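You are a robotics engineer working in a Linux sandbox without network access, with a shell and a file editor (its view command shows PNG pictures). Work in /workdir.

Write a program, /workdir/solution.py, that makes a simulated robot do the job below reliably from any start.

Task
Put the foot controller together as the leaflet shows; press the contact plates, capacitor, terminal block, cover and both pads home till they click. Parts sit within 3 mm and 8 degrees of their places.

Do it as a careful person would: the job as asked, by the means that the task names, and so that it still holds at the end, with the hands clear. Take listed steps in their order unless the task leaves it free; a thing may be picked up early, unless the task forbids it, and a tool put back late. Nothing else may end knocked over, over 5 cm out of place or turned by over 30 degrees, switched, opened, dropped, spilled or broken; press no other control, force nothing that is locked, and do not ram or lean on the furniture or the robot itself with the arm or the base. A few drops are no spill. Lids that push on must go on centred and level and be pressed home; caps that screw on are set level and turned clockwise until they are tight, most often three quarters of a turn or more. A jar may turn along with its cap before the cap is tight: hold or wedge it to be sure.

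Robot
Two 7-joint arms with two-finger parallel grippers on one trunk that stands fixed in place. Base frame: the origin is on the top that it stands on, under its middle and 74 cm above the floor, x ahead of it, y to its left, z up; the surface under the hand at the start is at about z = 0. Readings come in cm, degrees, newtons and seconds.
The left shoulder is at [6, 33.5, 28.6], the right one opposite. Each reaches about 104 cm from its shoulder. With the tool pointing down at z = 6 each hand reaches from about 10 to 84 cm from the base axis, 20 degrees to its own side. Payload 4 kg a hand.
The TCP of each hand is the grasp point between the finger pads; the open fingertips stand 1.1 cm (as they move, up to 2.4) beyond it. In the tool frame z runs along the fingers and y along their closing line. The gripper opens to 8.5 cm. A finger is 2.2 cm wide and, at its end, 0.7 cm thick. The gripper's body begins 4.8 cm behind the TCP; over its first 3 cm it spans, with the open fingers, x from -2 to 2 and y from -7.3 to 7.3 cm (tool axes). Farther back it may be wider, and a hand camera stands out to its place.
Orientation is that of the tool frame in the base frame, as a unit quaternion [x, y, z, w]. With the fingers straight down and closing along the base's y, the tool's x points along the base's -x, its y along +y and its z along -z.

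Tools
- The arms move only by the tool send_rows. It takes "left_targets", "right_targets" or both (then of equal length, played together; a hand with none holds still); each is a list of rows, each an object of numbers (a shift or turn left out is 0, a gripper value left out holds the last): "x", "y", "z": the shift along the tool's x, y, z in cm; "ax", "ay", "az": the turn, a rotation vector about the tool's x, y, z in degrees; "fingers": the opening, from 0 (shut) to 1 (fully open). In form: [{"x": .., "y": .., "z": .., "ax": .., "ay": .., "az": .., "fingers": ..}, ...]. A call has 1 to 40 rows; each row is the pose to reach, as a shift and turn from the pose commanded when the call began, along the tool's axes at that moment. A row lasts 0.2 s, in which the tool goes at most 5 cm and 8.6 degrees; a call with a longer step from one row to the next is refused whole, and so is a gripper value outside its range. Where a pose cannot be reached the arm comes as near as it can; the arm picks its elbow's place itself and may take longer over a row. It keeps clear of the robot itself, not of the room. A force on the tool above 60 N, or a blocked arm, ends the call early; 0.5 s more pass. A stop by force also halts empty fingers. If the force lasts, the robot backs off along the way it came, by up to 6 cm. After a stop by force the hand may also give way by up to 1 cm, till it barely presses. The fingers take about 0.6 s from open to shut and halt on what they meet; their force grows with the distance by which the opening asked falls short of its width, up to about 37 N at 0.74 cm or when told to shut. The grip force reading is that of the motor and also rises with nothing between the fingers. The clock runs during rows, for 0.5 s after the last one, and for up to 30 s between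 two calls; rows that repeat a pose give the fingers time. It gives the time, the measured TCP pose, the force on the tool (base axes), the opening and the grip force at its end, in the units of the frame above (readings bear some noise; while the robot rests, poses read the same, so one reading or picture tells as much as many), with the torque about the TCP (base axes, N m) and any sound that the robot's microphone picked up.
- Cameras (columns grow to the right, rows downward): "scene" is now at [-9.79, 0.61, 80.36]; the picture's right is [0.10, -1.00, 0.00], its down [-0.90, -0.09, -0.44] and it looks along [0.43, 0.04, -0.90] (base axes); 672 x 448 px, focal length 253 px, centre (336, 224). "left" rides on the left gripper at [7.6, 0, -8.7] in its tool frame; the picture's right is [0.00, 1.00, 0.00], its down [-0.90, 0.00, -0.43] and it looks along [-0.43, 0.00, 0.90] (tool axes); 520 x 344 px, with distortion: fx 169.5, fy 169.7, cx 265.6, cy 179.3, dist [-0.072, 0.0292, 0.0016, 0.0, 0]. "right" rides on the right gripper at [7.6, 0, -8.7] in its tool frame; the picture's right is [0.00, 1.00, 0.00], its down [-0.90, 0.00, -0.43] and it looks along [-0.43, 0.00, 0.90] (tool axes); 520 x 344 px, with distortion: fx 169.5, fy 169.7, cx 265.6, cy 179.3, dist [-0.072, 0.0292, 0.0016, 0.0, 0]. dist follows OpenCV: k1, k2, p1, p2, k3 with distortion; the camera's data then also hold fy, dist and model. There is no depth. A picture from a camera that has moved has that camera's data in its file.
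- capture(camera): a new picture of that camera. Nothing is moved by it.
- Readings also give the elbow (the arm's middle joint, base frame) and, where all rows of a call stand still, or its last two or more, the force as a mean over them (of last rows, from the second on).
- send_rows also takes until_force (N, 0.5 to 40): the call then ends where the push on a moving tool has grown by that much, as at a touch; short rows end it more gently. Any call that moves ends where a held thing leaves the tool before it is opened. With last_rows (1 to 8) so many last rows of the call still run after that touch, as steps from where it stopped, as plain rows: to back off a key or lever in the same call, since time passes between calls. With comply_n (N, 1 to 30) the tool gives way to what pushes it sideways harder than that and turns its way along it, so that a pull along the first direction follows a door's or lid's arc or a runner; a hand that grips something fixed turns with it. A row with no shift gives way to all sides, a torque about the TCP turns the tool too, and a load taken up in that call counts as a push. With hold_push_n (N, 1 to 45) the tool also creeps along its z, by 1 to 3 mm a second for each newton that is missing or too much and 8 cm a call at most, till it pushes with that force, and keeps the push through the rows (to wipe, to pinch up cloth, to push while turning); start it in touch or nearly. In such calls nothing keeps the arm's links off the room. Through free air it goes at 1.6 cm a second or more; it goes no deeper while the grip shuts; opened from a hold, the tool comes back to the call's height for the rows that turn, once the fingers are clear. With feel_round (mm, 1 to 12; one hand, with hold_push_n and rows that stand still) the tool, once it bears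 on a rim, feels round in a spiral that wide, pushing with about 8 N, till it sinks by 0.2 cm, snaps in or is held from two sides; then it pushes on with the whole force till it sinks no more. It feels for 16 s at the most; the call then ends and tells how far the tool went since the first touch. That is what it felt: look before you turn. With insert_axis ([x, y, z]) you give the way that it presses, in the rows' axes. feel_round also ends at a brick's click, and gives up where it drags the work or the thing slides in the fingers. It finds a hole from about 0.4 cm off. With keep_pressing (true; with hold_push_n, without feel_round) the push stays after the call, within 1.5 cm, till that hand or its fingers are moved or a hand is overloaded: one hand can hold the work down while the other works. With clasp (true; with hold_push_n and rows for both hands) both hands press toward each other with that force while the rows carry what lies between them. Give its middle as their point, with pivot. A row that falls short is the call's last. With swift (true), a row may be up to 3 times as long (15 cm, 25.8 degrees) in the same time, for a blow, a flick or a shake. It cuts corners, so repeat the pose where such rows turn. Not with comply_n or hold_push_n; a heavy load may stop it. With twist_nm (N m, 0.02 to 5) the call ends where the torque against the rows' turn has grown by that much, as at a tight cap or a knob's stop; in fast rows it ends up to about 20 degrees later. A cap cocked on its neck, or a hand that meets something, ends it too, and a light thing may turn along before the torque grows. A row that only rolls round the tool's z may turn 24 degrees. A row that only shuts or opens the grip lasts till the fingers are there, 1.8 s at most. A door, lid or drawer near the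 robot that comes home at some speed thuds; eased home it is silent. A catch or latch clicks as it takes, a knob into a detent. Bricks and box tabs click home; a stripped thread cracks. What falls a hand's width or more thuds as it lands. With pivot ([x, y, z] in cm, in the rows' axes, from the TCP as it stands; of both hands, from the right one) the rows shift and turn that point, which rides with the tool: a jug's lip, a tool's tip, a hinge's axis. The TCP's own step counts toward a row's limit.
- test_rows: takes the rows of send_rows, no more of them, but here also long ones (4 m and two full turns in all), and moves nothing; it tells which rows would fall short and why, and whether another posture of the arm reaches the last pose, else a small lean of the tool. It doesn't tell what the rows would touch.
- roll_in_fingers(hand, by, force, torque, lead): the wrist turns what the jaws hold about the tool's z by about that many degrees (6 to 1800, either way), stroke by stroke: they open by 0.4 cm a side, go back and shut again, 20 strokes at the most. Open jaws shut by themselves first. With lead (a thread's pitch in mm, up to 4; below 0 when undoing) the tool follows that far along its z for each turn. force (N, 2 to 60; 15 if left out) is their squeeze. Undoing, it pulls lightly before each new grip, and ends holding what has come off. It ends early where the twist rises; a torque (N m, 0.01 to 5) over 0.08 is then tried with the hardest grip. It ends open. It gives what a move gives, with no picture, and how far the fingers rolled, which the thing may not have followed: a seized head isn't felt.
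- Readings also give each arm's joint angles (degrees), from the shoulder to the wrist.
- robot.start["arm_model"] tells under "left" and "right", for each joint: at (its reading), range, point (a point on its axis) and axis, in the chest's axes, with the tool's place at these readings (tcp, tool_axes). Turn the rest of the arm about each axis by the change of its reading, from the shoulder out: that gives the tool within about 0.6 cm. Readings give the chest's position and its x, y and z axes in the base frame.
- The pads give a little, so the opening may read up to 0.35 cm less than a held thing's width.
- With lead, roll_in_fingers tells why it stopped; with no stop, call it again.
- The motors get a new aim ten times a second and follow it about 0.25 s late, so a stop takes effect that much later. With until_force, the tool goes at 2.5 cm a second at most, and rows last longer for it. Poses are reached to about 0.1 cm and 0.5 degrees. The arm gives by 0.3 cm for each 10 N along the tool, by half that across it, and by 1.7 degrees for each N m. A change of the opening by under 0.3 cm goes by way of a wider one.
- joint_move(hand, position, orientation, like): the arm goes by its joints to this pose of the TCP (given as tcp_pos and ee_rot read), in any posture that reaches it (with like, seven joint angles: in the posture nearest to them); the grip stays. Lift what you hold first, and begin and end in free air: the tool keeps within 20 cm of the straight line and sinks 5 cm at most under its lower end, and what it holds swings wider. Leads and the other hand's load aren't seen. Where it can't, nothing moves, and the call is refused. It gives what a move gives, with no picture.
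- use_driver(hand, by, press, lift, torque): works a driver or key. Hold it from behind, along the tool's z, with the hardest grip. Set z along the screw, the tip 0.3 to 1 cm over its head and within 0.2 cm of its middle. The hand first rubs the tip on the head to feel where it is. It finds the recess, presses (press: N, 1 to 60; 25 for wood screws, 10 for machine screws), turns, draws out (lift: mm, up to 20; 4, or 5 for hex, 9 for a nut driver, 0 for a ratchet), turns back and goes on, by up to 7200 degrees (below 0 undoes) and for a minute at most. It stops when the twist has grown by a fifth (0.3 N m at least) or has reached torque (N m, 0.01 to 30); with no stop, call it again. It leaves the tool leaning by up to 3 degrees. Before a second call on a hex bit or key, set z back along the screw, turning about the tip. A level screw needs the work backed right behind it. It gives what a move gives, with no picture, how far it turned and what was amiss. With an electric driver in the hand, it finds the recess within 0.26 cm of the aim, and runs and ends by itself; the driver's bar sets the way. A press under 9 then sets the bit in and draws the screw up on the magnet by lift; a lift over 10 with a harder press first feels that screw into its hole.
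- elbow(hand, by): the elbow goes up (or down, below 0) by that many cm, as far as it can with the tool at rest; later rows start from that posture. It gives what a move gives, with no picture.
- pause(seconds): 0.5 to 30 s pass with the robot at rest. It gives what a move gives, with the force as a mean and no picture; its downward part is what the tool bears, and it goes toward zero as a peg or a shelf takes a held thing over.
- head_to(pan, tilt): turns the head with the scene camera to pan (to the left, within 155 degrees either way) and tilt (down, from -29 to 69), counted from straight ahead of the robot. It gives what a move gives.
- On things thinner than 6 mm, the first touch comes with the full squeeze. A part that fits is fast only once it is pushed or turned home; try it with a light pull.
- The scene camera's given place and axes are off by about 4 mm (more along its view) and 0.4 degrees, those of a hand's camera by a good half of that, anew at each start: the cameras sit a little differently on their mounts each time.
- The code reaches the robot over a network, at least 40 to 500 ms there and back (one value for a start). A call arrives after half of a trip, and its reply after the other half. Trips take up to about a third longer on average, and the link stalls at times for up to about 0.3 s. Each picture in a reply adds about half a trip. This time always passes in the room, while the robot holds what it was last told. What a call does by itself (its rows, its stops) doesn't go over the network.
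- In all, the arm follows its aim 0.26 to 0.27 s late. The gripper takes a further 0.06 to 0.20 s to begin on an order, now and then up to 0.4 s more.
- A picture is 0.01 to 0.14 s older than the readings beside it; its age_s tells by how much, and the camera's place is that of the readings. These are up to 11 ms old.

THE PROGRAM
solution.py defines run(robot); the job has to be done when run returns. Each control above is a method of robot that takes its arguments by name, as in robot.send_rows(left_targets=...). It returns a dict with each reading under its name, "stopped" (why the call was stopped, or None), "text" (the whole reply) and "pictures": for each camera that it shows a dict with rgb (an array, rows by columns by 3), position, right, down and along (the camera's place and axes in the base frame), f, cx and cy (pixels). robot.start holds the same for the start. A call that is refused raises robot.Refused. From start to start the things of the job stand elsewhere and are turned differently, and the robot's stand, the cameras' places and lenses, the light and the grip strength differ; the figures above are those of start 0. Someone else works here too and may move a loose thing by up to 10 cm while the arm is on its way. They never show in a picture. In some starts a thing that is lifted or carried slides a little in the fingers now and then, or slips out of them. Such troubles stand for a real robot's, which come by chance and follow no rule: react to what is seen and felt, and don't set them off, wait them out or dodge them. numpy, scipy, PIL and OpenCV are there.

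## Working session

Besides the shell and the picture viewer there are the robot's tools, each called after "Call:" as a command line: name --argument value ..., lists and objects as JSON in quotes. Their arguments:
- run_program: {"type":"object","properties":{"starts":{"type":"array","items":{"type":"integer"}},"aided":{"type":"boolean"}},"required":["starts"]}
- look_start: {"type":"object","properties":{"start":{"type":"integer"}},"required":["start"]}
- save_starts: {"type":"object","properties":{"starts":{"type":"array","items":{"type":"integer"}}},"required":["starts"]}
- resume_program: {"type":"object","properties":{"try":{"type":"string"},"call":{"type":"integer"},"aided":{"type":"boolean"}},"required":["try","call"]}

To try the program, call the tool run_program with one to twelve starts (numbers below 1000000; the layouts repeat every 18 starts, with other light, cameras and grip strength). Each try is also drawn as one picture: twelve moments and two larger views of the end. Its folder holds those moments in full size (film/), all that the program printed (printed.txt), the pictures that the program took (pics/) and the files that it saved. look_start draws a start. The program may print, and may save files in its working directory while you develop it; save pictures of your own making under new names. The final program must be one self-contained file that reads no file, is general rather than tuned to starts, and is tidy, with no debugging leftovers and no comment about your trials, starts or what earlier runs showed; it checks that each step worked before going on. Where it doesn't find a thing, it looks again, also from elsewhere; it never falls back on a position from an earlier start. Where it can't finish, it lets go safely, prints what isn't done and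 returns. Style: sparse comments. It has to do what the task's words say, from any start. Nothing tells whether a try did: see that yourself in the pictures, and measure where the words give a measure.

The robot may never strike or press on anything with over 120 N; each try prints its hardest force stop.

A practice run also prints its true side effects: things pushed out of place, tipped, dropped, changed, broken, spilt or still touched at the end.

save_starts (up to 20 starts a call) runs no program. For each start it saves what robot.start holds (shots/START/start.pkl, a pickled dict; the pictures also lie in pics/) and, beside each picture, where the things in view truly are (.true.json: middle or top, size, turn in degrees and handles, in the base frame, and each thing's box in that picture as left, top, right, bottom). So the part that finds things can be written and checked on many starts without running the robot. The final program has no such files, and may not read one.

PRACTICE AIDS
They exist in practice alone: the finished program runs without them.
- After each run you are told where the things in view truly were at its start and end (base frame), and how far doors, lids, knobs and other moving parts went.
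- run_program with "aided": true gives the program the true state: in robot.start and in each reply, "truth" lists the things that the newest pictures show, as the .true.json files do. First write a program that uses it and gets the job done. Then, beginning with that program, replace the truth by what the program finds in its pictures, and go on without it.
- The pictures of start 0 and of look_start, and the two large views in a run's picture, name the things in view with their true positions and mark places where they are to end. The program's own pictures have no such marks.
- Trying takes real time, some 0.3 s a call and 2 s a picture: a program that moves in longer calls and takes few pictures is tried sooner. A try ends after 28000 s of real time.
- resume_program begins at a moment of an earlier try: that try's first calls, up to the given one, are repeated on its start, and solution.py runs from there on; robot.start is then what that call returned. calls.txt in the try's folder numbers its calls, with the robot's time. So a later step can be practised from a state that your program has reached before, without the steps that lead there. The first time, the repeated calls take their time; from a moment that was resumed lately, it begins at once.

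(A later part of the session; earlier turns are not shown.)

```bash
cd /workdir && ls && cat build.sh && ls runs | tail -15 && grep -l -i "leant\|LOWELBOW" runs/034*/log.txt runs/034*/printed.txt
```

```text
build.sh
dev
dev_bak1
dev_bak_027
pics
runs
shots
solution.py
start0
tmp
#!/bin/bash
cd /workdir
cat dev/a_geo.py dev/b_shape.py dev/c_parts.py dev/d_vision.py dev/e_arm.py dev/f_plan.py dev/g_job.py > solution.py
if [ "$1" != final ]; then
  (echo; echo "HOOKS = r'''"; cat dev/hooks.py $2; echo "'''"; cat dev/z_debug.py) >> solution.py
fi
python3 -c "import solution" && wc -l solution.py
031_start322
032_start318
033_start318
034_start304
034_start323
034_start324
034_start325
034_start326
034_start327
034_start328
034_start329
034_start330
034_start331
034_start332
034_start335
runs/034_start304/log.txt
runs/034_start323/log.txt
runs/034_start324/log.txt
runs/034_start325/log.txt
runs/034_start327/log.txt
runs/034_start328/log.txt
runs/034_start329/log.txt
runs/034_start330/log.txt
runs/034_start331/log.txt
runs/034_start335/log.txt
```

```bash
cd /workdir && cat dev/verify.py && cat dev/ev.sh && grep -n -i -B12 -A12 "missed" runs/034_start328/log.txt | cut -c1-220 | head -80
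```

```text
# montage + measures of the hidden parts from a clean run's own pictures: python3 dev/verify.py NNN
exec(open('dev/off.py').read())
from multiprocessing import Pool
cv2.setNumThreads(1)
def one(d):
    n=int(d.split('start')[1]); L=n%18
    base=flat(55.42,39.3,-135) if L in(3,4,5,7,11) else flat(21.4 if L==14 else 26.4,17 if L in(8,12) else 12,-90)
    vs=[]
    for f in sorted(glob.glob(d+'/pics/*.png')):
        if 'scene' in f: continue
        P=json.load(open(f[:-4]+'.json'))
        if P['position'][2]>20 or norm(np.array(P['position'][:2])-base[:2,3])>13: continue
        P['rgb']=cv2.imread(f)[...,::-1]; v=View(P); v.name=f'{n} '+f.split('/')[-1][:3]; v.blind[240:]=True
        v.base=refine(BASE,base,[v],(.3,.3,.3,.3,.3,.3),reaches=(8,5,3,2,1.5)); vs.append(v)
    ims=[];txt=[]
    for idx in ((1,2),(8,),(5,9)):
        def fits(v): return [(STEPS[i][0],refine(STEPS[i][0],v.base@shift(*STEPS[i][1]),[v]),v.base@shift(*STEPS[i][1])) for i in idx]
        sc=[min(support(k,p,v) for k,p,s in fits(v)) for v in vs]
        v=[v for v,s in zip(vs,sc) if s>max(sc)-.08][-1]
        txt+=[f'{k.name.split()[-1]} {norm((p-s)[:2,3]):.2f}cm'+(f'/{gap(p,s)[1]:.0f}deg' if k.period else '') for k,p,s in fits(v)]
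        X,Y=np.meshgrid(np.arange(-8.5,8.5,.065),np.arange(4.8,-4.8,-.065))
        im=np.ascontiguousarray(samp(v.rgb,v.project(apply(v.base,np.stack([X,Y,X*0+2],-1))),cv2.INTER_CUBIC)[...,::-1].clip(0,255).astype(np.uint8))
        cv2.putText(im,v.name,(3,12),0,.4,(0,255,255),1); ims.append(im)
    return n,txt,ims
with Pool(2) as P: R=P.map(one,sorted(glob.glob(f'runs/{sys.argv[1]}_start*')))
for n,t,_ in R: print(n,'; '.join(t))
sheet([i for r in R for i in r[2]],6)
#!/bin/bash
# events of a run
for d in /workdir/runs/$1_start*; do echo "== ${d##*/}"; grep -E "TROUBLE|EXTRA|STOP|pop|thud|study|untangle|FELL|press|check_slide|let_go|TEST| 0\.[0-5][0-9] v" $d/log.txt | cut -c1-${2:-170}; done
56-[185 352s]   HEARD snap ['probe']
57-[185 352s] probe True [-0.04 -0.03  0.98]
58-[191 361s] close_look terminal block 0.97 v35 b[26.06 18.85  0.88] lean 0 ERR [-0.03  0.04 -0.02] yaw 1.3 ttilt 0
59-[192 361s] choose left cost 0.0 w 2.6 o 3.8 fit True lean 0>0 up 1
60-[196 369s] probe False [ 0.05  0.06 -0.05]
61-[197 371s] pick 
62-[199 377s] carry  open 2.61 F 22.2
63-[200 379s]   HEARD snap ['probe']
64-[200 379s] probe True [-0.03  0.02  1.01]
65-[206 389s] close_look spring 0.94 v37 b[ 3.28 14.12  1.07] lean 0 ERR [ 0.02  0.   -0.03] yaw 0.0 ttilt 0
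66-[207 389s] choose left cost 0.3 w 1.6 o 2.8 fit True lean 0>0 up 1
67-[211 399s] probe False [-0.01  0.12  0.  ]
68:[212 400s] pick TROUBLE the fingers missed it
69:[212 400s] PRINT The spring: the fingers missed it.
70-[215 405s] let_go b[ 3.35 14.01  1.07] lean 
71-[228 427s] study spring 0.73 v41 b[-5.44 17.73  1.07] lean 0 ERR [ 0.13  0.12 -0.02] yaw 0.0 ttilt 0
72-[229 427s] choose left cost 0.8 w 1.6 o 2.8 fit True lean 0>0 up 1
73-[233 446s] probe False [-0.06  0.05  0.08]
74-[234 447s] pick 
75-[236 455s] carry  open 1.54 F 21.6
76-[237 457s] probe True [ 0.05 -0.05  2.66]
77-[239 461s] probe True [0.07 0.05 1.36]
78-[254 484s] close_look plunger 0.85 v45 b[33.5  24.24  1.66] lean 0 ERR [ 0.01 -0.02 -0.04] yaw 0.0 ttilt 0
79-[255 484s] choose left cost 0.0 w 2.6 o 3.8 fit True lean 0>0 up 1
80-[259 494s] probe False [-0.04 -0.02  0.  ]
81-[260 495s] pick 
```

```bash
cd /workdir && grep -i "leant" runs/034*/log.txt runs/034*/printed.txt | head; grep -c LOWELBOW runs/034*/log.txt; grep -h LOWELBOW runs/034*/log.txt | cut -c1-160 | head -30; grep -n -B2 -A4 LOWELBOW dev/hooks.py
```

```text
runs/034_start304/log.txt:3
runs/034_start323/log.txt:1
runs/034_start324/log.txt:3
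runs/034_start325/log.txt:2
runs/034_start326/log.txt:0
runs/034_start327/log.txt:10
runs/034_start328/log.txt:6
runs/034_start329/log.txt:13
runs/034_start330/log.txt:3
runs/034_start331/log.txt:7
runs/034_start332/log.txt:0
runs/034_start335/log.txt:11
[82 152s]   LOWELBOW 40.51
[85 156s]   LOWELBOW 38.81
[86 157s]   LOWELBOW 38.81
[175 281s]   LOWELBOW 43.52
[81 147s]   LOWELBOW 40.65
[84 151s]   LOWELBOW 39.09
[85 152s]   LOWELBOW 39.09
[63 122s]   LOWELBOW 42.35
[64 123s]   LOWELBOW 42.71
[80 152s]   LOWELBOW 40.98
[83 156s]   LOWELBOW 38.93
[84 158s]   LOWELBOW 39.32
[100 185s]   LOWELBOW 42.44
[104 189s]   LOWELBOW 42.13
[107 193s]   LOWELBOW 40.74
[108 195s]   LOWELBOW 40.86
[158 279s]   LOWELBOW 38.64
[161 284s]   LOWELBOW 37.58
[162 286s]   LOWELBOW 37.13
[82 169s]   LOWELBOW 41.33
[85 175s]   LOWELBOW 40.04
[86 177s]   LOWELBOW 40.04
[101 206s]   LOWELBOW 42.99
[108 216s]   LOWELBOW 41.35
[109 218s]   LOWELBOW 41.35
[80 138s]   LOWELBOW 41.33
[83 141s]   LOWELBOW 39.96
[84 143s]   LOWELBOW 39.96
[99 166s]   LOWELBOW 42.53
[103 169s]   LOWELBOW 43.39
24-    if control!='elbow':
25-        r=_c2(s,control,**a); z=min(s.readings[h+'_elbow'][2] for h in HANDS)
26:        if z<44 and control=='send_rows': log('  LOWELBOW',z)
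27-        return r
28-    arm=[x for x in G.job.arms if x.hand==a['hand']][0]; b=np.array(arm.reading('joint angles')).astype(int),arm.reading('elbow')[2],arm.pose,s.readings['clock']
29-    try: r=_c2(s,control,**a)
30-    except Trouble as t: log('  ELBOW',t); raise
```

```bash
cd /workdir && ./build.sh final && cp solution.py dev/final_v2.py && (python3 -m pyflakes solution.py || true) && sed -n 1,520p solution.py
```

```text
1568 solution.py
"""Assembles the foot controller. Lengths are in cm, angles in degrees, poses are 4x4 matrices."""
import itertools
from collections import namedtuple
from contextlib import suppress

import cv2
import numpy as np
from scipy import ndimage
from scipy.spatial.transform import Rotation

HANDS = ('left', 'right')
UP = np.array([0.0, 0.0, 1.0])


class Trouble(Exception):
    """A step did not work out."""


# ---------------------------------------------------------------- poses

def shift(x=0.0, y=0.0, z=0.0):
    pose = np.eye(4)
    pose[:3, 3] = x, y, z
    return pose


def turn(x=0.0, y=0.0, z=0.0):
    pose = np.eye(4)
    pose[:3, :3] = cv2.Rodrigues(np.radians([x, y, z]))[0]
    return pose


def flat(x, y, yaw=0.0, z=0.0):
    return shift(x, y, z) @ turn(z=yaw)


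def inv(pose):
    out = np.eye(4)
    out[:3, :3] = pose[:3, :3].T
    out[:3, 3] = -pose[:3, :3].T @ pose[:3, 3]
    return out


def apply(pose, points):
    return np.asarray(points, float) @ pose[:3, :3].T + pose[:3, 3]


def rotvec(pose):
    return Rotation.from_matrix(pose[:3, :3]).as_rotvec(degrees=True)


def norm(vector):
    return np.linalg.norm(vector, axis=-1)


def first(pair):
    return pair[0]


def ranked(options):
    """The options of finite cost, the cheapest first; each begins with its cost."""
    return sorted((option for option in options if np.isfinite(option[0])), key=first)


def bearing(vector):
    return float(np.degrees(np.arctan2(vector[1], vector[0])))


def wrap(angle, period=360.0):
    return (angle + period / 2) % period - period / 2


def gap(a, b):
    """Distance and angle between two poses."""
    return norm(a[:3, 3] - b[:3, 3]), norm(rotvec(inv(a) @ b))


def blend(a, b, share):
    step = inv(a) @ b
    return a @ shift(*share * step[:3, 3]) @ turn(*share * rotvec(step))


def angle_between(a, b):
    return float(np.degrees(np.arccos(np.clip(np.dot(a, b) / norm(a) / norm(b), -1, 1))))


def swing(a, b):
    """Rotation vector of the shortest turn from direction a to direction b."""
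    axis = np.cross(a, b)
    return axis / max(norm(axis), 1e-9) * angle_between(a, b)


DOWN = turn(y=180)
MOUNT = shift(7.6, 0, -8.7) @ turn(z=90) @ turn(x=-25.46)


def tool_at(x, y, z, yaw, tilt=0.0):
    return flat(x, y, yaw, z) @ DOWN @ turn(y=tilt)


# ---------------------------------------------------------------- shapes

class Prism:
    """A convex outline drawn out along z. Of its edges, those named can be seen: top, bottom, upright."""

    def __init__(self, outline, low, high, edges='tbu', frame=None):
        frame = np.eye(4) if frame is None else frame
        count, axes = len(outline), frame[:3, :3].T
        side = np.roll(outline, -1, 0) - outline
        normals = np.c_[side[:, 1], -side[:, 0], np.zeros(count)] / norm(side)[:, None] @ axes
        bottom, top = (apply(frame, np.c_[outline, np.full(count, z)]) for z in (low, high))
        self.corners = np.vstack([bottom, top])
        self.normals = np.vstack([normals, -axes[2], axes[2]])
        self.offsets = np.sum(self.normals * np.vstack([bottom, bottom[0], top[0]]), 1)
        ends = zip([*bottom, *top, *bottom], [*np.roll(bottom, 1, 0), *np.roll(top, 1, 0), *top])
        self.wire = np.unique(np.vstack([np.linspace(a, b, int(norm(b - a) / 4) + 2) for a, b in ends]), axis=0)
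        self.edges = []
        for i in range(count):
            j = (i + 1) % count
            if 't' in edges:
                self.edges.append((top[i], top[j], normals[i], axes[2], True))
            if 'b' in edges:
                self.edges.append((bottom[i], bottom[j], normals[i], -axes[2], True))
            if 'u' in edges:
                self.edges.append((bottom[i], top[i], normals[i], normals[i - 1], count == 4))

    def hides(self, eye, points):
        start = self.normals @ eye - self.offsets + 0.01
        rate = (points - eye) @ self.normals.T
        rate[np.abs(rate) < 1e-9] = 1e-9
        enter = np.where(rate < 0, -start / rate, 0).max(1)
        leave = np.where(rate > 0, -start / rate, 1).min(1)
        return enter < np.minimum(leave, 1)

    def distance(self, points):
        return (points @ self.normals.T - self.offsets).max(-1)


def box(length, width, low, high, x=0.0, y=0.0, **options):
    return Prism(np.array([[1, 1], [-1, 1], [-1, -1], [1, -1]]) * [length / 2, width / 2] + [x, y], low, high, **options)


def disc(diameter, low, high, x=0.0, y=0.0, **options):
    angles = np.arange(24) * np.pi / 12
    return Prism(np.c_[np.cos(angles), np.sin(angles)] * diameter * 0.503 + [x, y], low, high, **options)


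class Shape:
    """Solid prisms, and marks that only add edges, with points sampled along the edges."""

    def __init__(self, solids, marks=(), spacing=0.2):
        self.solids = solids
        self.corners = np.vstack([solid.corners for solid in solids])
        self.size = np.ptp(self.corners, axis=0)
        self.middle = self.corners.min(0) + self.size / 2
        self.radius = norm(self.corners - self.middle).max()
        rows = []
        for prism in [*solids, *marks]:
            for a, b, left, right, sharp in prism.edges:
                count = int(norm(b - a) / spacing + 0.7)
                rows += [np.r_[a + (b - a) * (k + 0.5) / count, (b - a) / norm(b - a), left, right, sharp]
                         for k in range(count)]
        self.points, self.tangents, self.left, self.right, sharp = np.split(np.array(rows), [3, 6, 9, 12], 1)
        self.sharp = sharp[:, 0] > 0

    def hides(self, eye, points):
        return np.any([solid.hides(eye, points) for solid in self.solids], 0)

    def distance(self, points):
        return np.min([solid.distance(points) for solid in self.solids], 0)

    def edges_from(self, eye):
        """Points and directions of the edges that face the eye, and which of them are outlines."""
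        sight = eye - self.points
        left, right = np.sum(sight * self.left, 1) > 0, np.sum(sight * self.right, 1) > 0
        seen = np.flatnonzero((left ^ right) | (left & self.sharp))
        seen = seen[~self.hides(eye, self.points[seen])]
        return self.points[seen], self.tangents[seen], (left ^ right)[seen]


def gaps(centres, radii, things):
    """The gap between each sphere and the things; 3 at most."""
    least, radii = np.full(centres.shape[:-1], 3.0), np.broadcast_to(radii, centres.shape[:-1])
    for shape, pose in things:
        local = apply(inv(pose), centres)
        near = (np.abs(local - shape.middle) - shape.size / 2).max(-1) < radii + least
        if near.any():
            least[near] = np.minimum(least[near], shape.distance(local[near]) - radii[near])
    return least


def walls(length, width, thickness, low, high, x=0.0, y=0.0, **options):
    return ([box(thickness, width, low, high, x + s * (length - thickness) / 2, y, **options) for s in (-1, 1)]
            + [box(length, thickness, low, high, x, y + s * (width - thickness) / 2, **options) for s in (-1, 1)])


# ---------------------------------------------------------------- the kit

# A way to pinch a part: the closing line, the width along it, half the size of what the pads may bear on,
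# how far they must at least reach over that, and whether the fingers have room for it at the part's seat.
Pinch = namedtuple('Pinch', 'closing width extent bite fitting')


def faces(size, axes, fitting):
    return [Pinch(sign * np.eye(3)[i], size[i], np.divide(size, 2), 0.2, axis in fitting)
            for i, axis in enumerate('xyz') if axis in axes for sign in (1, -1)]


def barrel(diameter, length, frame=np.eye(4), fitting=True):
    return [Pinch((frame @ turn(z=angle))[:3, 0], diameter, frame[:3, 2] * length / 2, -0.25, fitting)
            for angle in range(0, 360, 15)]


class Kind:
    """A sort of thing. It looks the same after a turn by period (0: round) and, if it flips, upside down.
    It is pinched about the point hold; to fit it, with the fingertips at height tip on it."""

    def __init__(self, name, shape, colours, pinches=(), hold=None, tip=0.15, period=180, clicks=False, flips=True,
                 tumbles=(), heights=(0.0,)):
        self.name, self.shape, self.colours, self.period = name, shape, colours.split(), period
        self.pinches, self.hold, self.tip = pinches, shape.middle if hold is None else np.array(hold), tip
        self.clicks, self.flips = clicks, flips
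        self.stands = [shift(z=height) for height in heights]
        self.tumbles = [self.resting(turn(*tumble)) for tumble in tumbles]
        self.rests = [np.eye(4), *[twin for rest in self.tumbles for twin in self.twins(rest)], self.resting(turn(180))]

    def resting(self, pose):
        return shift(z=-apply(pose, self.shape.corners)[:, 2].min()) @ pose

    def twins(self, pose):
        return [pose @ turn(z=angle) for angle in range(0, 360, self.period or 15)]

    def rolled(self, pose, angle=180):
        return pose @ shift(*self.shape.middle) @ turn(angle) @ shift(*-self.shape.middle)

    def middle(self, pose):
        return apply(pose, self.shape.middle)

    def offset(self, pose, seat):
        """How far a pose is from a seat, with 12 degrees counted as 0.35 cm."""
        axes = [0] if self is ROD else [0, 2] if self.period else [2]
        skew = max(abs(wrap(angle_between(pose[:3, axis], seat[:3, axis]), 180)) for axis in axes)
        return max(norm(self.middle(pose) - self.middle(seat)), skew * 0.35 / 12)


SIGNS = list(itertools.product((-1, 1), repeat=2))
POST, POCKET, SOCKET, BOSS = 4.8, -3.2, 2.9, -1.5

JIG = Shape([box(17, 9.2, 0, 0.7), *[box(1.41, 3.64, 0, 0.8, a * 9.255, b * 4.25) for a, b in SIGNS],
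             *[box(3.93, 1.42, 0, 0.78, a * 7.995, b * 5.36) for a, b in SIGNS]], spacing=0.3)
BASE = Kind('base', Shape(
    [*JIG.solids, *walls(16.45, 8.65, 0.25, 0.7, 1.5, edges='t'), disc(0.9, 0.7, 2.5, POST),
     *walls(9, 5.1, 0.2, 0.7, 1.1, POCKET, edges='t'),
     *[wall for y in (-SOCKET, SOCKET) for wall in walls(3.2, 2, 0.2, 0.7, 1.1, POST, y, edges='t')]],
    [box(2.2, 1, 0.7, 0.71, POST, y, edges='t') for y in (-SOCKET, SOCKET)], 0.3), 'black wood')
LEAFLET = Kind('leaflet', Shape(
    [Prism(np.array([[-9.7, 0], [9.7, 0], [0, 26.5]]), -21, 21, frame=turn(z=90) @ turn(x=90))], spacing=1.0), 'paper glare')
BLOCK = Kind('porcelain block', Shape(
    [box(8.35, 4.5, 0, 0.6, edges='b'), *walls(8.35, 4.5, 0.27, 0.6, 1.4, edges='tu'), box(5.8, 1.2, 0.6, 1.4),
     *[disc(0.5, 1.4, 2.55, x) for x in (-1.9, 1.9)]]),
    'white glare', faces((8.4, 4.5, 1.4), 'y', 'y'), hold=(0, 0, 0.7), tip=0.55, flips=False)
ROD = Kind('carbon rod', Shape([disc(1.2, -2.8, 2.8, frame=shift(z=0.6) @ turn(y=90))]), 'black',
           faces((5.6, 1, 1), 'x', 'x') + barrel(1.2, 4, turn(y=90), False), tip=0.35, heights=(0.8, 0.0))
CONTACT = Kind('contact plate', Shape([box(0.74, 3.78, 0, 2.18)]), 'brass sheen glare', faces((0.8, 3.8, 2.2), 'xyz', 'y'),
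               tip=1.05, clicks=True, tumbles=[(0, 90), (90, 0)])
PLATE = Kind('porcelain plate', Shape([box(5.6, 4.4, 0, 0.8)], [disc(0.66, 0, 0.8, x, edges='t') for x in (-1.9, 1.9)]),
             'white glare', faces((5.6, 4.4, 0.8), 'xyz', 'y'), tip=0.08)
TERMINAL = Kind('terminal block', Shape([box(2.57, 1.37, 0, 1.77)]), 'blue', faces((2.6, 1.4, 1.8), 'xyz', 'xy'),
                tip=1.0, clicks=True, tumbles=[(90, 0), (0, 90)])
CAPACITOR = Kind('capacitor', Shape([box(2.57, 1.37, 0, 1.97)]), 'yellow glare', faces((2.6, 1.4, 2), 'xyz', 'xy'),
                 tip=1.05, clicks=True, tumbles=[(90, 0), (0, 90)])
SPRING = Kind('spring', Shape([disc(1.5, 0, 2.15)]), 'coil', barrel(1.6, 2.2) + faces((1.2, 1.2, 2.2), 'z', ''),
              tip=0.7, period=0, tumbles=[(90, 0)])
PLUNGER = Kind('plunger', Shape([disc(3.38, 0, 0.35), disc(2.56, 0.35, 3.32)]), 'green mint',
               barrel(2.6, 3.3) + faces((2, 2, 3.4), 'z', ''), tip=1.5, period=0, flips=False, tumbles=[(98, 0)])
COVER = Kind('cover', Shape([box(17, 9.17, 0, 2.73), box(2.55, 4.35, 2.73, 3.96, BOSS)],
                            [disc(2.83, 0, 2.73, POST, edges='t')]), 'cream glare', faces((2.6, 4.4, 1.2), 'xy', 'xy'),
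             hold=(BOSS, 0, 3.35), tip=2.95, period=360, clicks=True, flips=False)
HEEL = Kind('heel pad', Shape([box(3.28, 5.06, 0, 1.17)]), 'black', faces((3.3, 5.1, 1.2), 'xyz', 'xy'), clicks=True,
            tumbles=[(0, 90)])
TOE = Kind('toe pad', Shape([disc(3.48, 0, 1.1)]), 'red', barrel(3.5, 1.1) + faces((2.6, 2.6, 1.2), 'z', ''), period=0,
           clicks=True, tumbles=[(90, 0)])

# The leaflet's steps: the part, its seat in the base's frame, and how far above the seat it starts to engage.
STEPS = [(BLOCK, (POCKET, 0, 0.7), 0.4),
         (ROD, (POCKET, 1.29, 1.3), 1.4), (ROD, (POCKET, -1.29, 1.3), 1.4),
         (CONTACT, (POCKET - 3.4, 0, 1.3), 1.2), (CONTACT, (POCKET + 3.4, 0, 1.3), 1.2),
         (PLATE, (POCKET, 0, 2.5), 0.9),
         (CAPACITOR, (POST, SOCKET, 0.7), 0.4), (TERMINAL, (POST, -SOCKET, 0.7), 0.4),
         (SPRING, (POST, 0, 0.7), 1.8),
         (PLUNGER, (POST, 0, 1.5), 1.4),
         (COVER, (0, 0, 1.1), 1.3),
         (HEEL, (BOSS, 0, 4.3), 0.75), (TOE, (POST, 0, 4.1), 0.75)]


class Part:
    def __init__(self, kind, place, entry):
        self.kind, self.place, self.entry = kind, shift(*place), entry
        self.pose = self.held = self.width = None
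        self.seated = self.astray = self.maybe_inverted = False
        self.misses = []


# ---------------------------------------------------------------- the gripper

def tip_reach(opening):
    """How far the fingertips stand beyond the TCP."""
    return float(np.interp(opening, [0, 1.5, 3, 4.5, 6, 8.5], [2.40, 2.43, 2.36, 2.17, 1.87, 1.09]))


def finger_solids(opening):
    tip, half = tip_reach(opening), opening / 2
    return [solid for s in (-1, 1) for solid in (box(2.2, 0.9, tip - 3.8, tip, y=s * (half + 0.45)),
                                                 box(2.2, 1.8, tip - 6.5, tip - 3.8, y=s * (half + 0.9)))]


def hand_spheres(opening):
    """Spheres (x, y, z, radius) that stand for the fingers, gripper, camera and wrist."""
    tip, half = tip_reach(opening), opening / 2
    side = [(x, half + 0.38, tip - z, 0.38) for x in (-0.72, 0, 0.72) for z in (0.38, 1.1, 1.8)]
    side += [(x, half + y, tip - 0.15, 0.15) for x in (-0.95, 0.95) for y in (0.15, 0.6)]
    side += [(x, half + 0.55, tip - z, 0.55) for x in (-0.55, 0.55) for z in (2.4, 3.3)]
    side += [(0, half + 1.3, tip - 4.9, 1.4), (0, min(half + 3, 5.3), -6.6, 2), (0, 4, -9, 2.2), (5.8, 3, -15, 2.2)]
    middle = [(7.6, 0, -9.5, 2.2), *[(0, 0, -z, 4.7) for z in range(11, 36, 4)]]
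    return np.vstack([side, np.array(side) * [1, -1, 1, 1], middle])


# ---------------------------------------------------------------- pictures

MAT_TINT = np.array([-0.145, -0.115], np.float32)
# Ranges of hue, chroma and lightness, after each picture is balanced on the bench mat.
COLOURS = {
    'mat': ((-162, -120), (0.125, 0.26), (-1.0, 0.7)),
    'black': ((-180, 180), (0, 0.16), (-9, -0.45)),
    'white': ((-180, 180), (0, 0.075), (-0.6, 9)),
    'paper': ((-180, 180), (0, 0.115), (-0.4, 9)),
    'sheen': ((-180, -60), (0.04, 0.14), (0.28, 9)),
    'coil': ((-180, 180), (0, 0.14), (-1.2, 9)),
    'cream': ((-105, -35), (0.045, 0.26), (-0.9, 9)),
    'wood': ((-66, -30), (0.17, 0.8), (-1.2, 9)),
    'yellow': ((-100, -66), (0.3, 9), (-9, 9)),
    'brass': ((-112, -66), (0.14, 9), (-9, 9)),
    'red': ((-30, 30), (0.35, 9), (-9, 9)),
    'green': ((-175, -135), (0.26, 9), (-9, 9)),
    'mint': ((-175, -151), (0.18, 9), (-9, 9)),
    'blue': ((105, 165), (0.17, 9), (-9, 9)),
}


def sample(image, pixels, method=cv2.INTER_LINEAR):
    grid = pixels.astype(np.float32).reshape(len(pixels), -1, 2)
    return cv2.remap(image, grid, None, method).reshape(pixels.shape[:-1] + image.shape[2:])


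def lookup(mask, pixels):
    return sample(mask.astype(np.uint8), pixels, cv2.INTER_NEAREST) > 0


def grown(mask, pixels):
    return cv2.dilate(mask.astype(np.uint8), cv2.getStructuringElement(cv2.MORPH_ELLIPSE, (2 * pixels + 1,) * 2)) > 0


def filled_hull(pixels, size):
    mask = np.zeros(size, np.uint8)
    if len(pixels):
        cv2.fillConvexPoly(mask, cv2.convexHull((pixels * 8).round().astype(np.int32)), 1, cv2.LINE_8, 3)
    return mask > 0


def mat_pixels(tint, usable):
    """The pixels of the commonest greenish tint, however warm or cool the light."""
    green, warm = -tint.mean(2), (tint[..., 0] - tint[..., 1]) / 2
    likely = usable * np.exp(-((green - 0.16) / 0.05) ** 2 - ((warm - 0.05) / 0.15) ** 2)
    ticks = np.arange(-0.5, 0.2, 0.01)
    counts = np.histogram2d(*tint.reshape(-1, 2).T, [ticks, ticks], weights=likely.ravel())[0]
    peak = np.unravel_index(cv2.GaussianBlur(counts, (0, 0), 2).argmax(), counts.shape)
    mat = usable & (norm(tint - ticks[list(peak)] - 0.005) < 0.08)
    return mat if mat.sum() > 500 else usable


class View:
    """A picture with its camera. A hand camera's pose follows its arm's calibrated mount."""

    def __init__(self, picture, arm=None):
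        self.arm, self.rgb = arm, np.asarray(picture['rgb'], np.float32)
        self.size = self.rgb.shape[:2]
        self.focal = np.array([picture['f'], picture.get('fy', picture['f'])])
        self.centre = np.array([picture['cx'], picture['cy']]) - 0.5
        self.distortion = np.array(picture.get('dist', np.zeros(5)), float)
        self.blind = np.ones(self.size, bool)
        self.blind[3:-3, 3:-3] = False
        if arm:
            self.holder = arm.pose
            self.blind[int(self.centre[1] + 0.34 * self.focal[1]):] = True
            self.blind |= grown(self.silhouette(finger_solids(arm.opening), self.holder), 2)
        else:
            self.holder = shift(*picture['position'])
            self.holder[:3, :3] = np.transpose([picture[axis] for axis in ('right', 'down', 'along')])
        self.read_colours()

    @property
    def pose(self):
        return self.holder @ self.arm.mount if self.arm else self.holder

    def read_colours(self):
        level = np.log(cv2.GaussianBlur(self.rgb, (0, 0), 0.8) + 8)
        tint, light = level[..., ::2] - level[..., 1:2], level[..., 1]
        mat = mat_pixels(tint, ~self.blind)
        tint = tint - np.median(tint[mat], 0) + MAT_TINT
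        tone = np.degrees(np.arctan2(tint[..., 1], tint[..., 0])), norm(tint), light - np.median(light[mat])
        self.masks = {name: np.all([(low <= value) & (value <= high) for value, (low, high) in zip(tone, ranges)], 0)
                      for name, ranges in COLOURS.items()}
        self.masks['glare'] = (self.rgb.max(2) > 245) & (self.rgb.min(2) > 170)
        self.rgb *= 140 / np.median(self.rgb[mat][:, 1] + 1)
        self.mat = self.coloured('mat') & ~self.masks['glare']
        soft = np.log(cv2.GaussianBlur(self.rgb, (0, 0), 0.7) + 40)
        dx, dy = (cv2.Sobel(soft, cv2.CV_32F, *order, scale=1 / 8) for order in ((1, 0), (0, 1)))
        xx, yy, xy = (dx * dx).sum(2), (dy * dy).sum(2), (dx * dy).sum(2)
        self.grain = np.dstack([xx - yy, 2 * xy]) / (xx + yy + 0.04 ** 2)[..., None]
        self.masks['coil'] &= cv2.GaussianBlur(norm(self.grain), (0, 0), 2) > 0.6

    def coloured(self, *names):
        return np.any([self.masks[name] for name in names], 0) & ~self.blind

    def lens(self, points):
        """Pixels of points given in the camera's frame."""
        x, y = np.moveaxis(points[..., :2] / np.maximum(points[..., 2:], 0.1), -1, 0).clip(-4, 4)
        k1, k2, p1, p2, k3 = self.distortion
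        r = np.minimum(x * x + y * y, 4)
        radial = 1 + r * (k1 + r * (k2 + r * k3))
        return np.stack([x * radial + 2 * p1 * x * y + p2 * (r + 2 * x * x),
                         y * radial + 2 * p2 * x * y + p1 * (r + 2 * y * y)], -1) * self.focal + self.centre

    def project(self, points):
        return self.lens(apply(inv(self.pose), points))

    def point_at(self, pixel, height):
        ideal = cv2.undistortPoints(((pixel - self.centre) / self.focal).reshape(1, 1, 2), np.eye(3), self.distortion)
        eye, ray = self.pose[:3, 3], self.pose[:3, :3] @ np.r_[ideal.ravel(), 1]
        return eye + ray * (height - eye[2]) / min(ray[2], -0.05)

    def sees(self, pixels):
        return lookup(~self.blind, pixels)

    def silhouette(self, solids, pose, origin=(0, 0), size=None):
        wires = [apply(inv(self.pose) @ pose, solid.wire) for solid in solids]
        return np.any([filled_hull(self.lens(wire[norm(wire) < 4 * wire[:, 2]]) - origin, size or self.size)
                       for wire in wires], 0)

    def edges(self, shape, pose, others=()):
        """The shape's visible edge points, with their pixels and their normals in the picture."""
        eye = self.pose[:3, 3]
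        points, tangents, outline = shape.edges_from(apply(inv(pose), eye))
        seen = np.ones(len(points), bool)
        for other, place in others:
            seen &= ~other.hides(apply(inv(place), eye), apply(inv(place) @ pose, points))
        pixels, ahead = self.project(apply(pose, [points[seen], (points + 0.05 * tangents)[seen]]))
        along = (ahead - pixels) / (norm(ahead - pixels)[:, None] + 1e-9)
        return points[seen], pixels, along[:, ::-1] * [-1, 1], outline[seen]

    def edge_offsets(self, image, pixels, normals, reach):
        """How far along each normal the image has its edge, and whether it has one."""
        steps = np.arange(-reach - 1, reach + 1.01, 0.5)
        lines = pixels[:, None] + normals[:, None] * steps[:, None]
        profile = sum(sample(image, lines + normals[:, None, ::-1] * [k, -k], cv2.INTER_CUBIC) for k in (-1, 0, 1)) / 3
        slope = norm(profile[:, 2:] - profile[:, :-2])
        before, here, after = slope[:, :-2], slope[:, 1:-1], slope[:, 2:]
        merit = here * (here >= before) * (here > after) * np.exp(-0.5 * (steps[2:-2] / (0.6 * reach)) ** 2)
        best = np.arange(len(pixels)), merit.argmax(1)
        between = 0.25 * (before - after)[best] / np.minimum((before - 2 * here + after)[best], -1e-6)
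        offsets = steps[2:-2][best[1]] + between.clip(-0.5, 0.5)
        return offsets, (merit[best] > 6) & self.sees(pixels) & self.sees(pixels + normals * offsets[:, None])

    def evidence(self, kind, others=()):
        """Per pixel: what speaks for the thing being there, for it ending there, and the direction of edges."""
        own = self.coloured(*kind.colours).astype(np.float32)
        layers = np.dstack([own - self.mat, self.mat * np.float32(0.5) - own, self.grain])
        layers[self.blind] = 0
        for shape, pose in others:
            layers[self.silhouette(shape.solids, pose), :2] = 0
        return layers

    def response(self, kind, pose, evidence, reach, others=()):
        """The scores of the thing's image as it is slid over the picture by up to reach pixels."""
        _, pixels, normals, outline = self.edges(kind.shape, pose, others)
        if len(pixels) < 8:
            return np.zeros((2 * reach + 1,) * 2, np.float32)
        origin = np.floor(pixels.min(0)).astype(int) - 7
        width, height = np.ceil(pixels.max(0)).astype(int) + 8 - origin
        inside = self.silhouette(kind.shape.solids, pose, origin, (height, width))
        ring = grown(inside, 6) & ~grown(inside, 2)
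        if others:
            inside &= grown(filled_hull(pixels - origin, inside.shape), 1)
        stencil = np.zeros((height, width, 4), np.float32)
        stencil[..., 0], stencil[..., 1] = 0.5 * inside / max(inside.sum(), 1), 0.25 * ring / max(ring.sum(), 1)
        (nx, ny), weights = normals.T, np.where(outline, 1, 0.5)
        columns, rows = (pixels - origin).round().astype(int).T
        for layer, direction in ((2, nx * nx - ny * ny), (3, 2 * nx * ny)):
            np.add.at(stencil[..., layer], (rows, columns), 0.5 * direction * weights / weights.sum())
        window = cv2.warpAffine(evidence, np.c_[np.eye(2), reach - origin], (width + 2 * reach, height + 2 * reach),
                                flags=cv2.INTER_NEAREST)
        return cv2.matchTemplate(window, stencil, cv2.TM_CCORR)

    def match(self, kind, pose, evidence, reach=0):
        _, score, _, spot = cv2.minMaxLoc(self.response(kind, pose, evidence, reach))
        if reach:
            middle = kind.middle(pose)
            pose = shift(*self.point_at(self.project(middle) + spot - reach, middle[2]) - middle) @ pose
        return score, pose

    def blobs(self, kind, evidence, centre, radius, count):
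        """Places within radius of centre where a patch has about the thing's colour and size."""
        shape = kind.shape
        cell = max(0.25, shape.radius / 12)
        ticks = np.arange(-radius - 2 * shape.radius, radius + 2 * shape.radius, cell)
        grid = np.dstack(np.meshgrid(ticks + centre[0], ticks + centre[1], min(shape.middle[2], 8)))
        plan = sample(evidence[..., 0].clip(0), self.project(grid))
        span = int(1.3 * shape.radius / cell) + 4
        distance = norm(np.dstack(np.mgrid[-span:span + 1, -span:span + 1])) * cell
        core = distance < np.sqrt(np.prod(np.ptp(shape.corners[:, :2], axis=0)) / np.pi)
python3.13: No module named pyflakes
```

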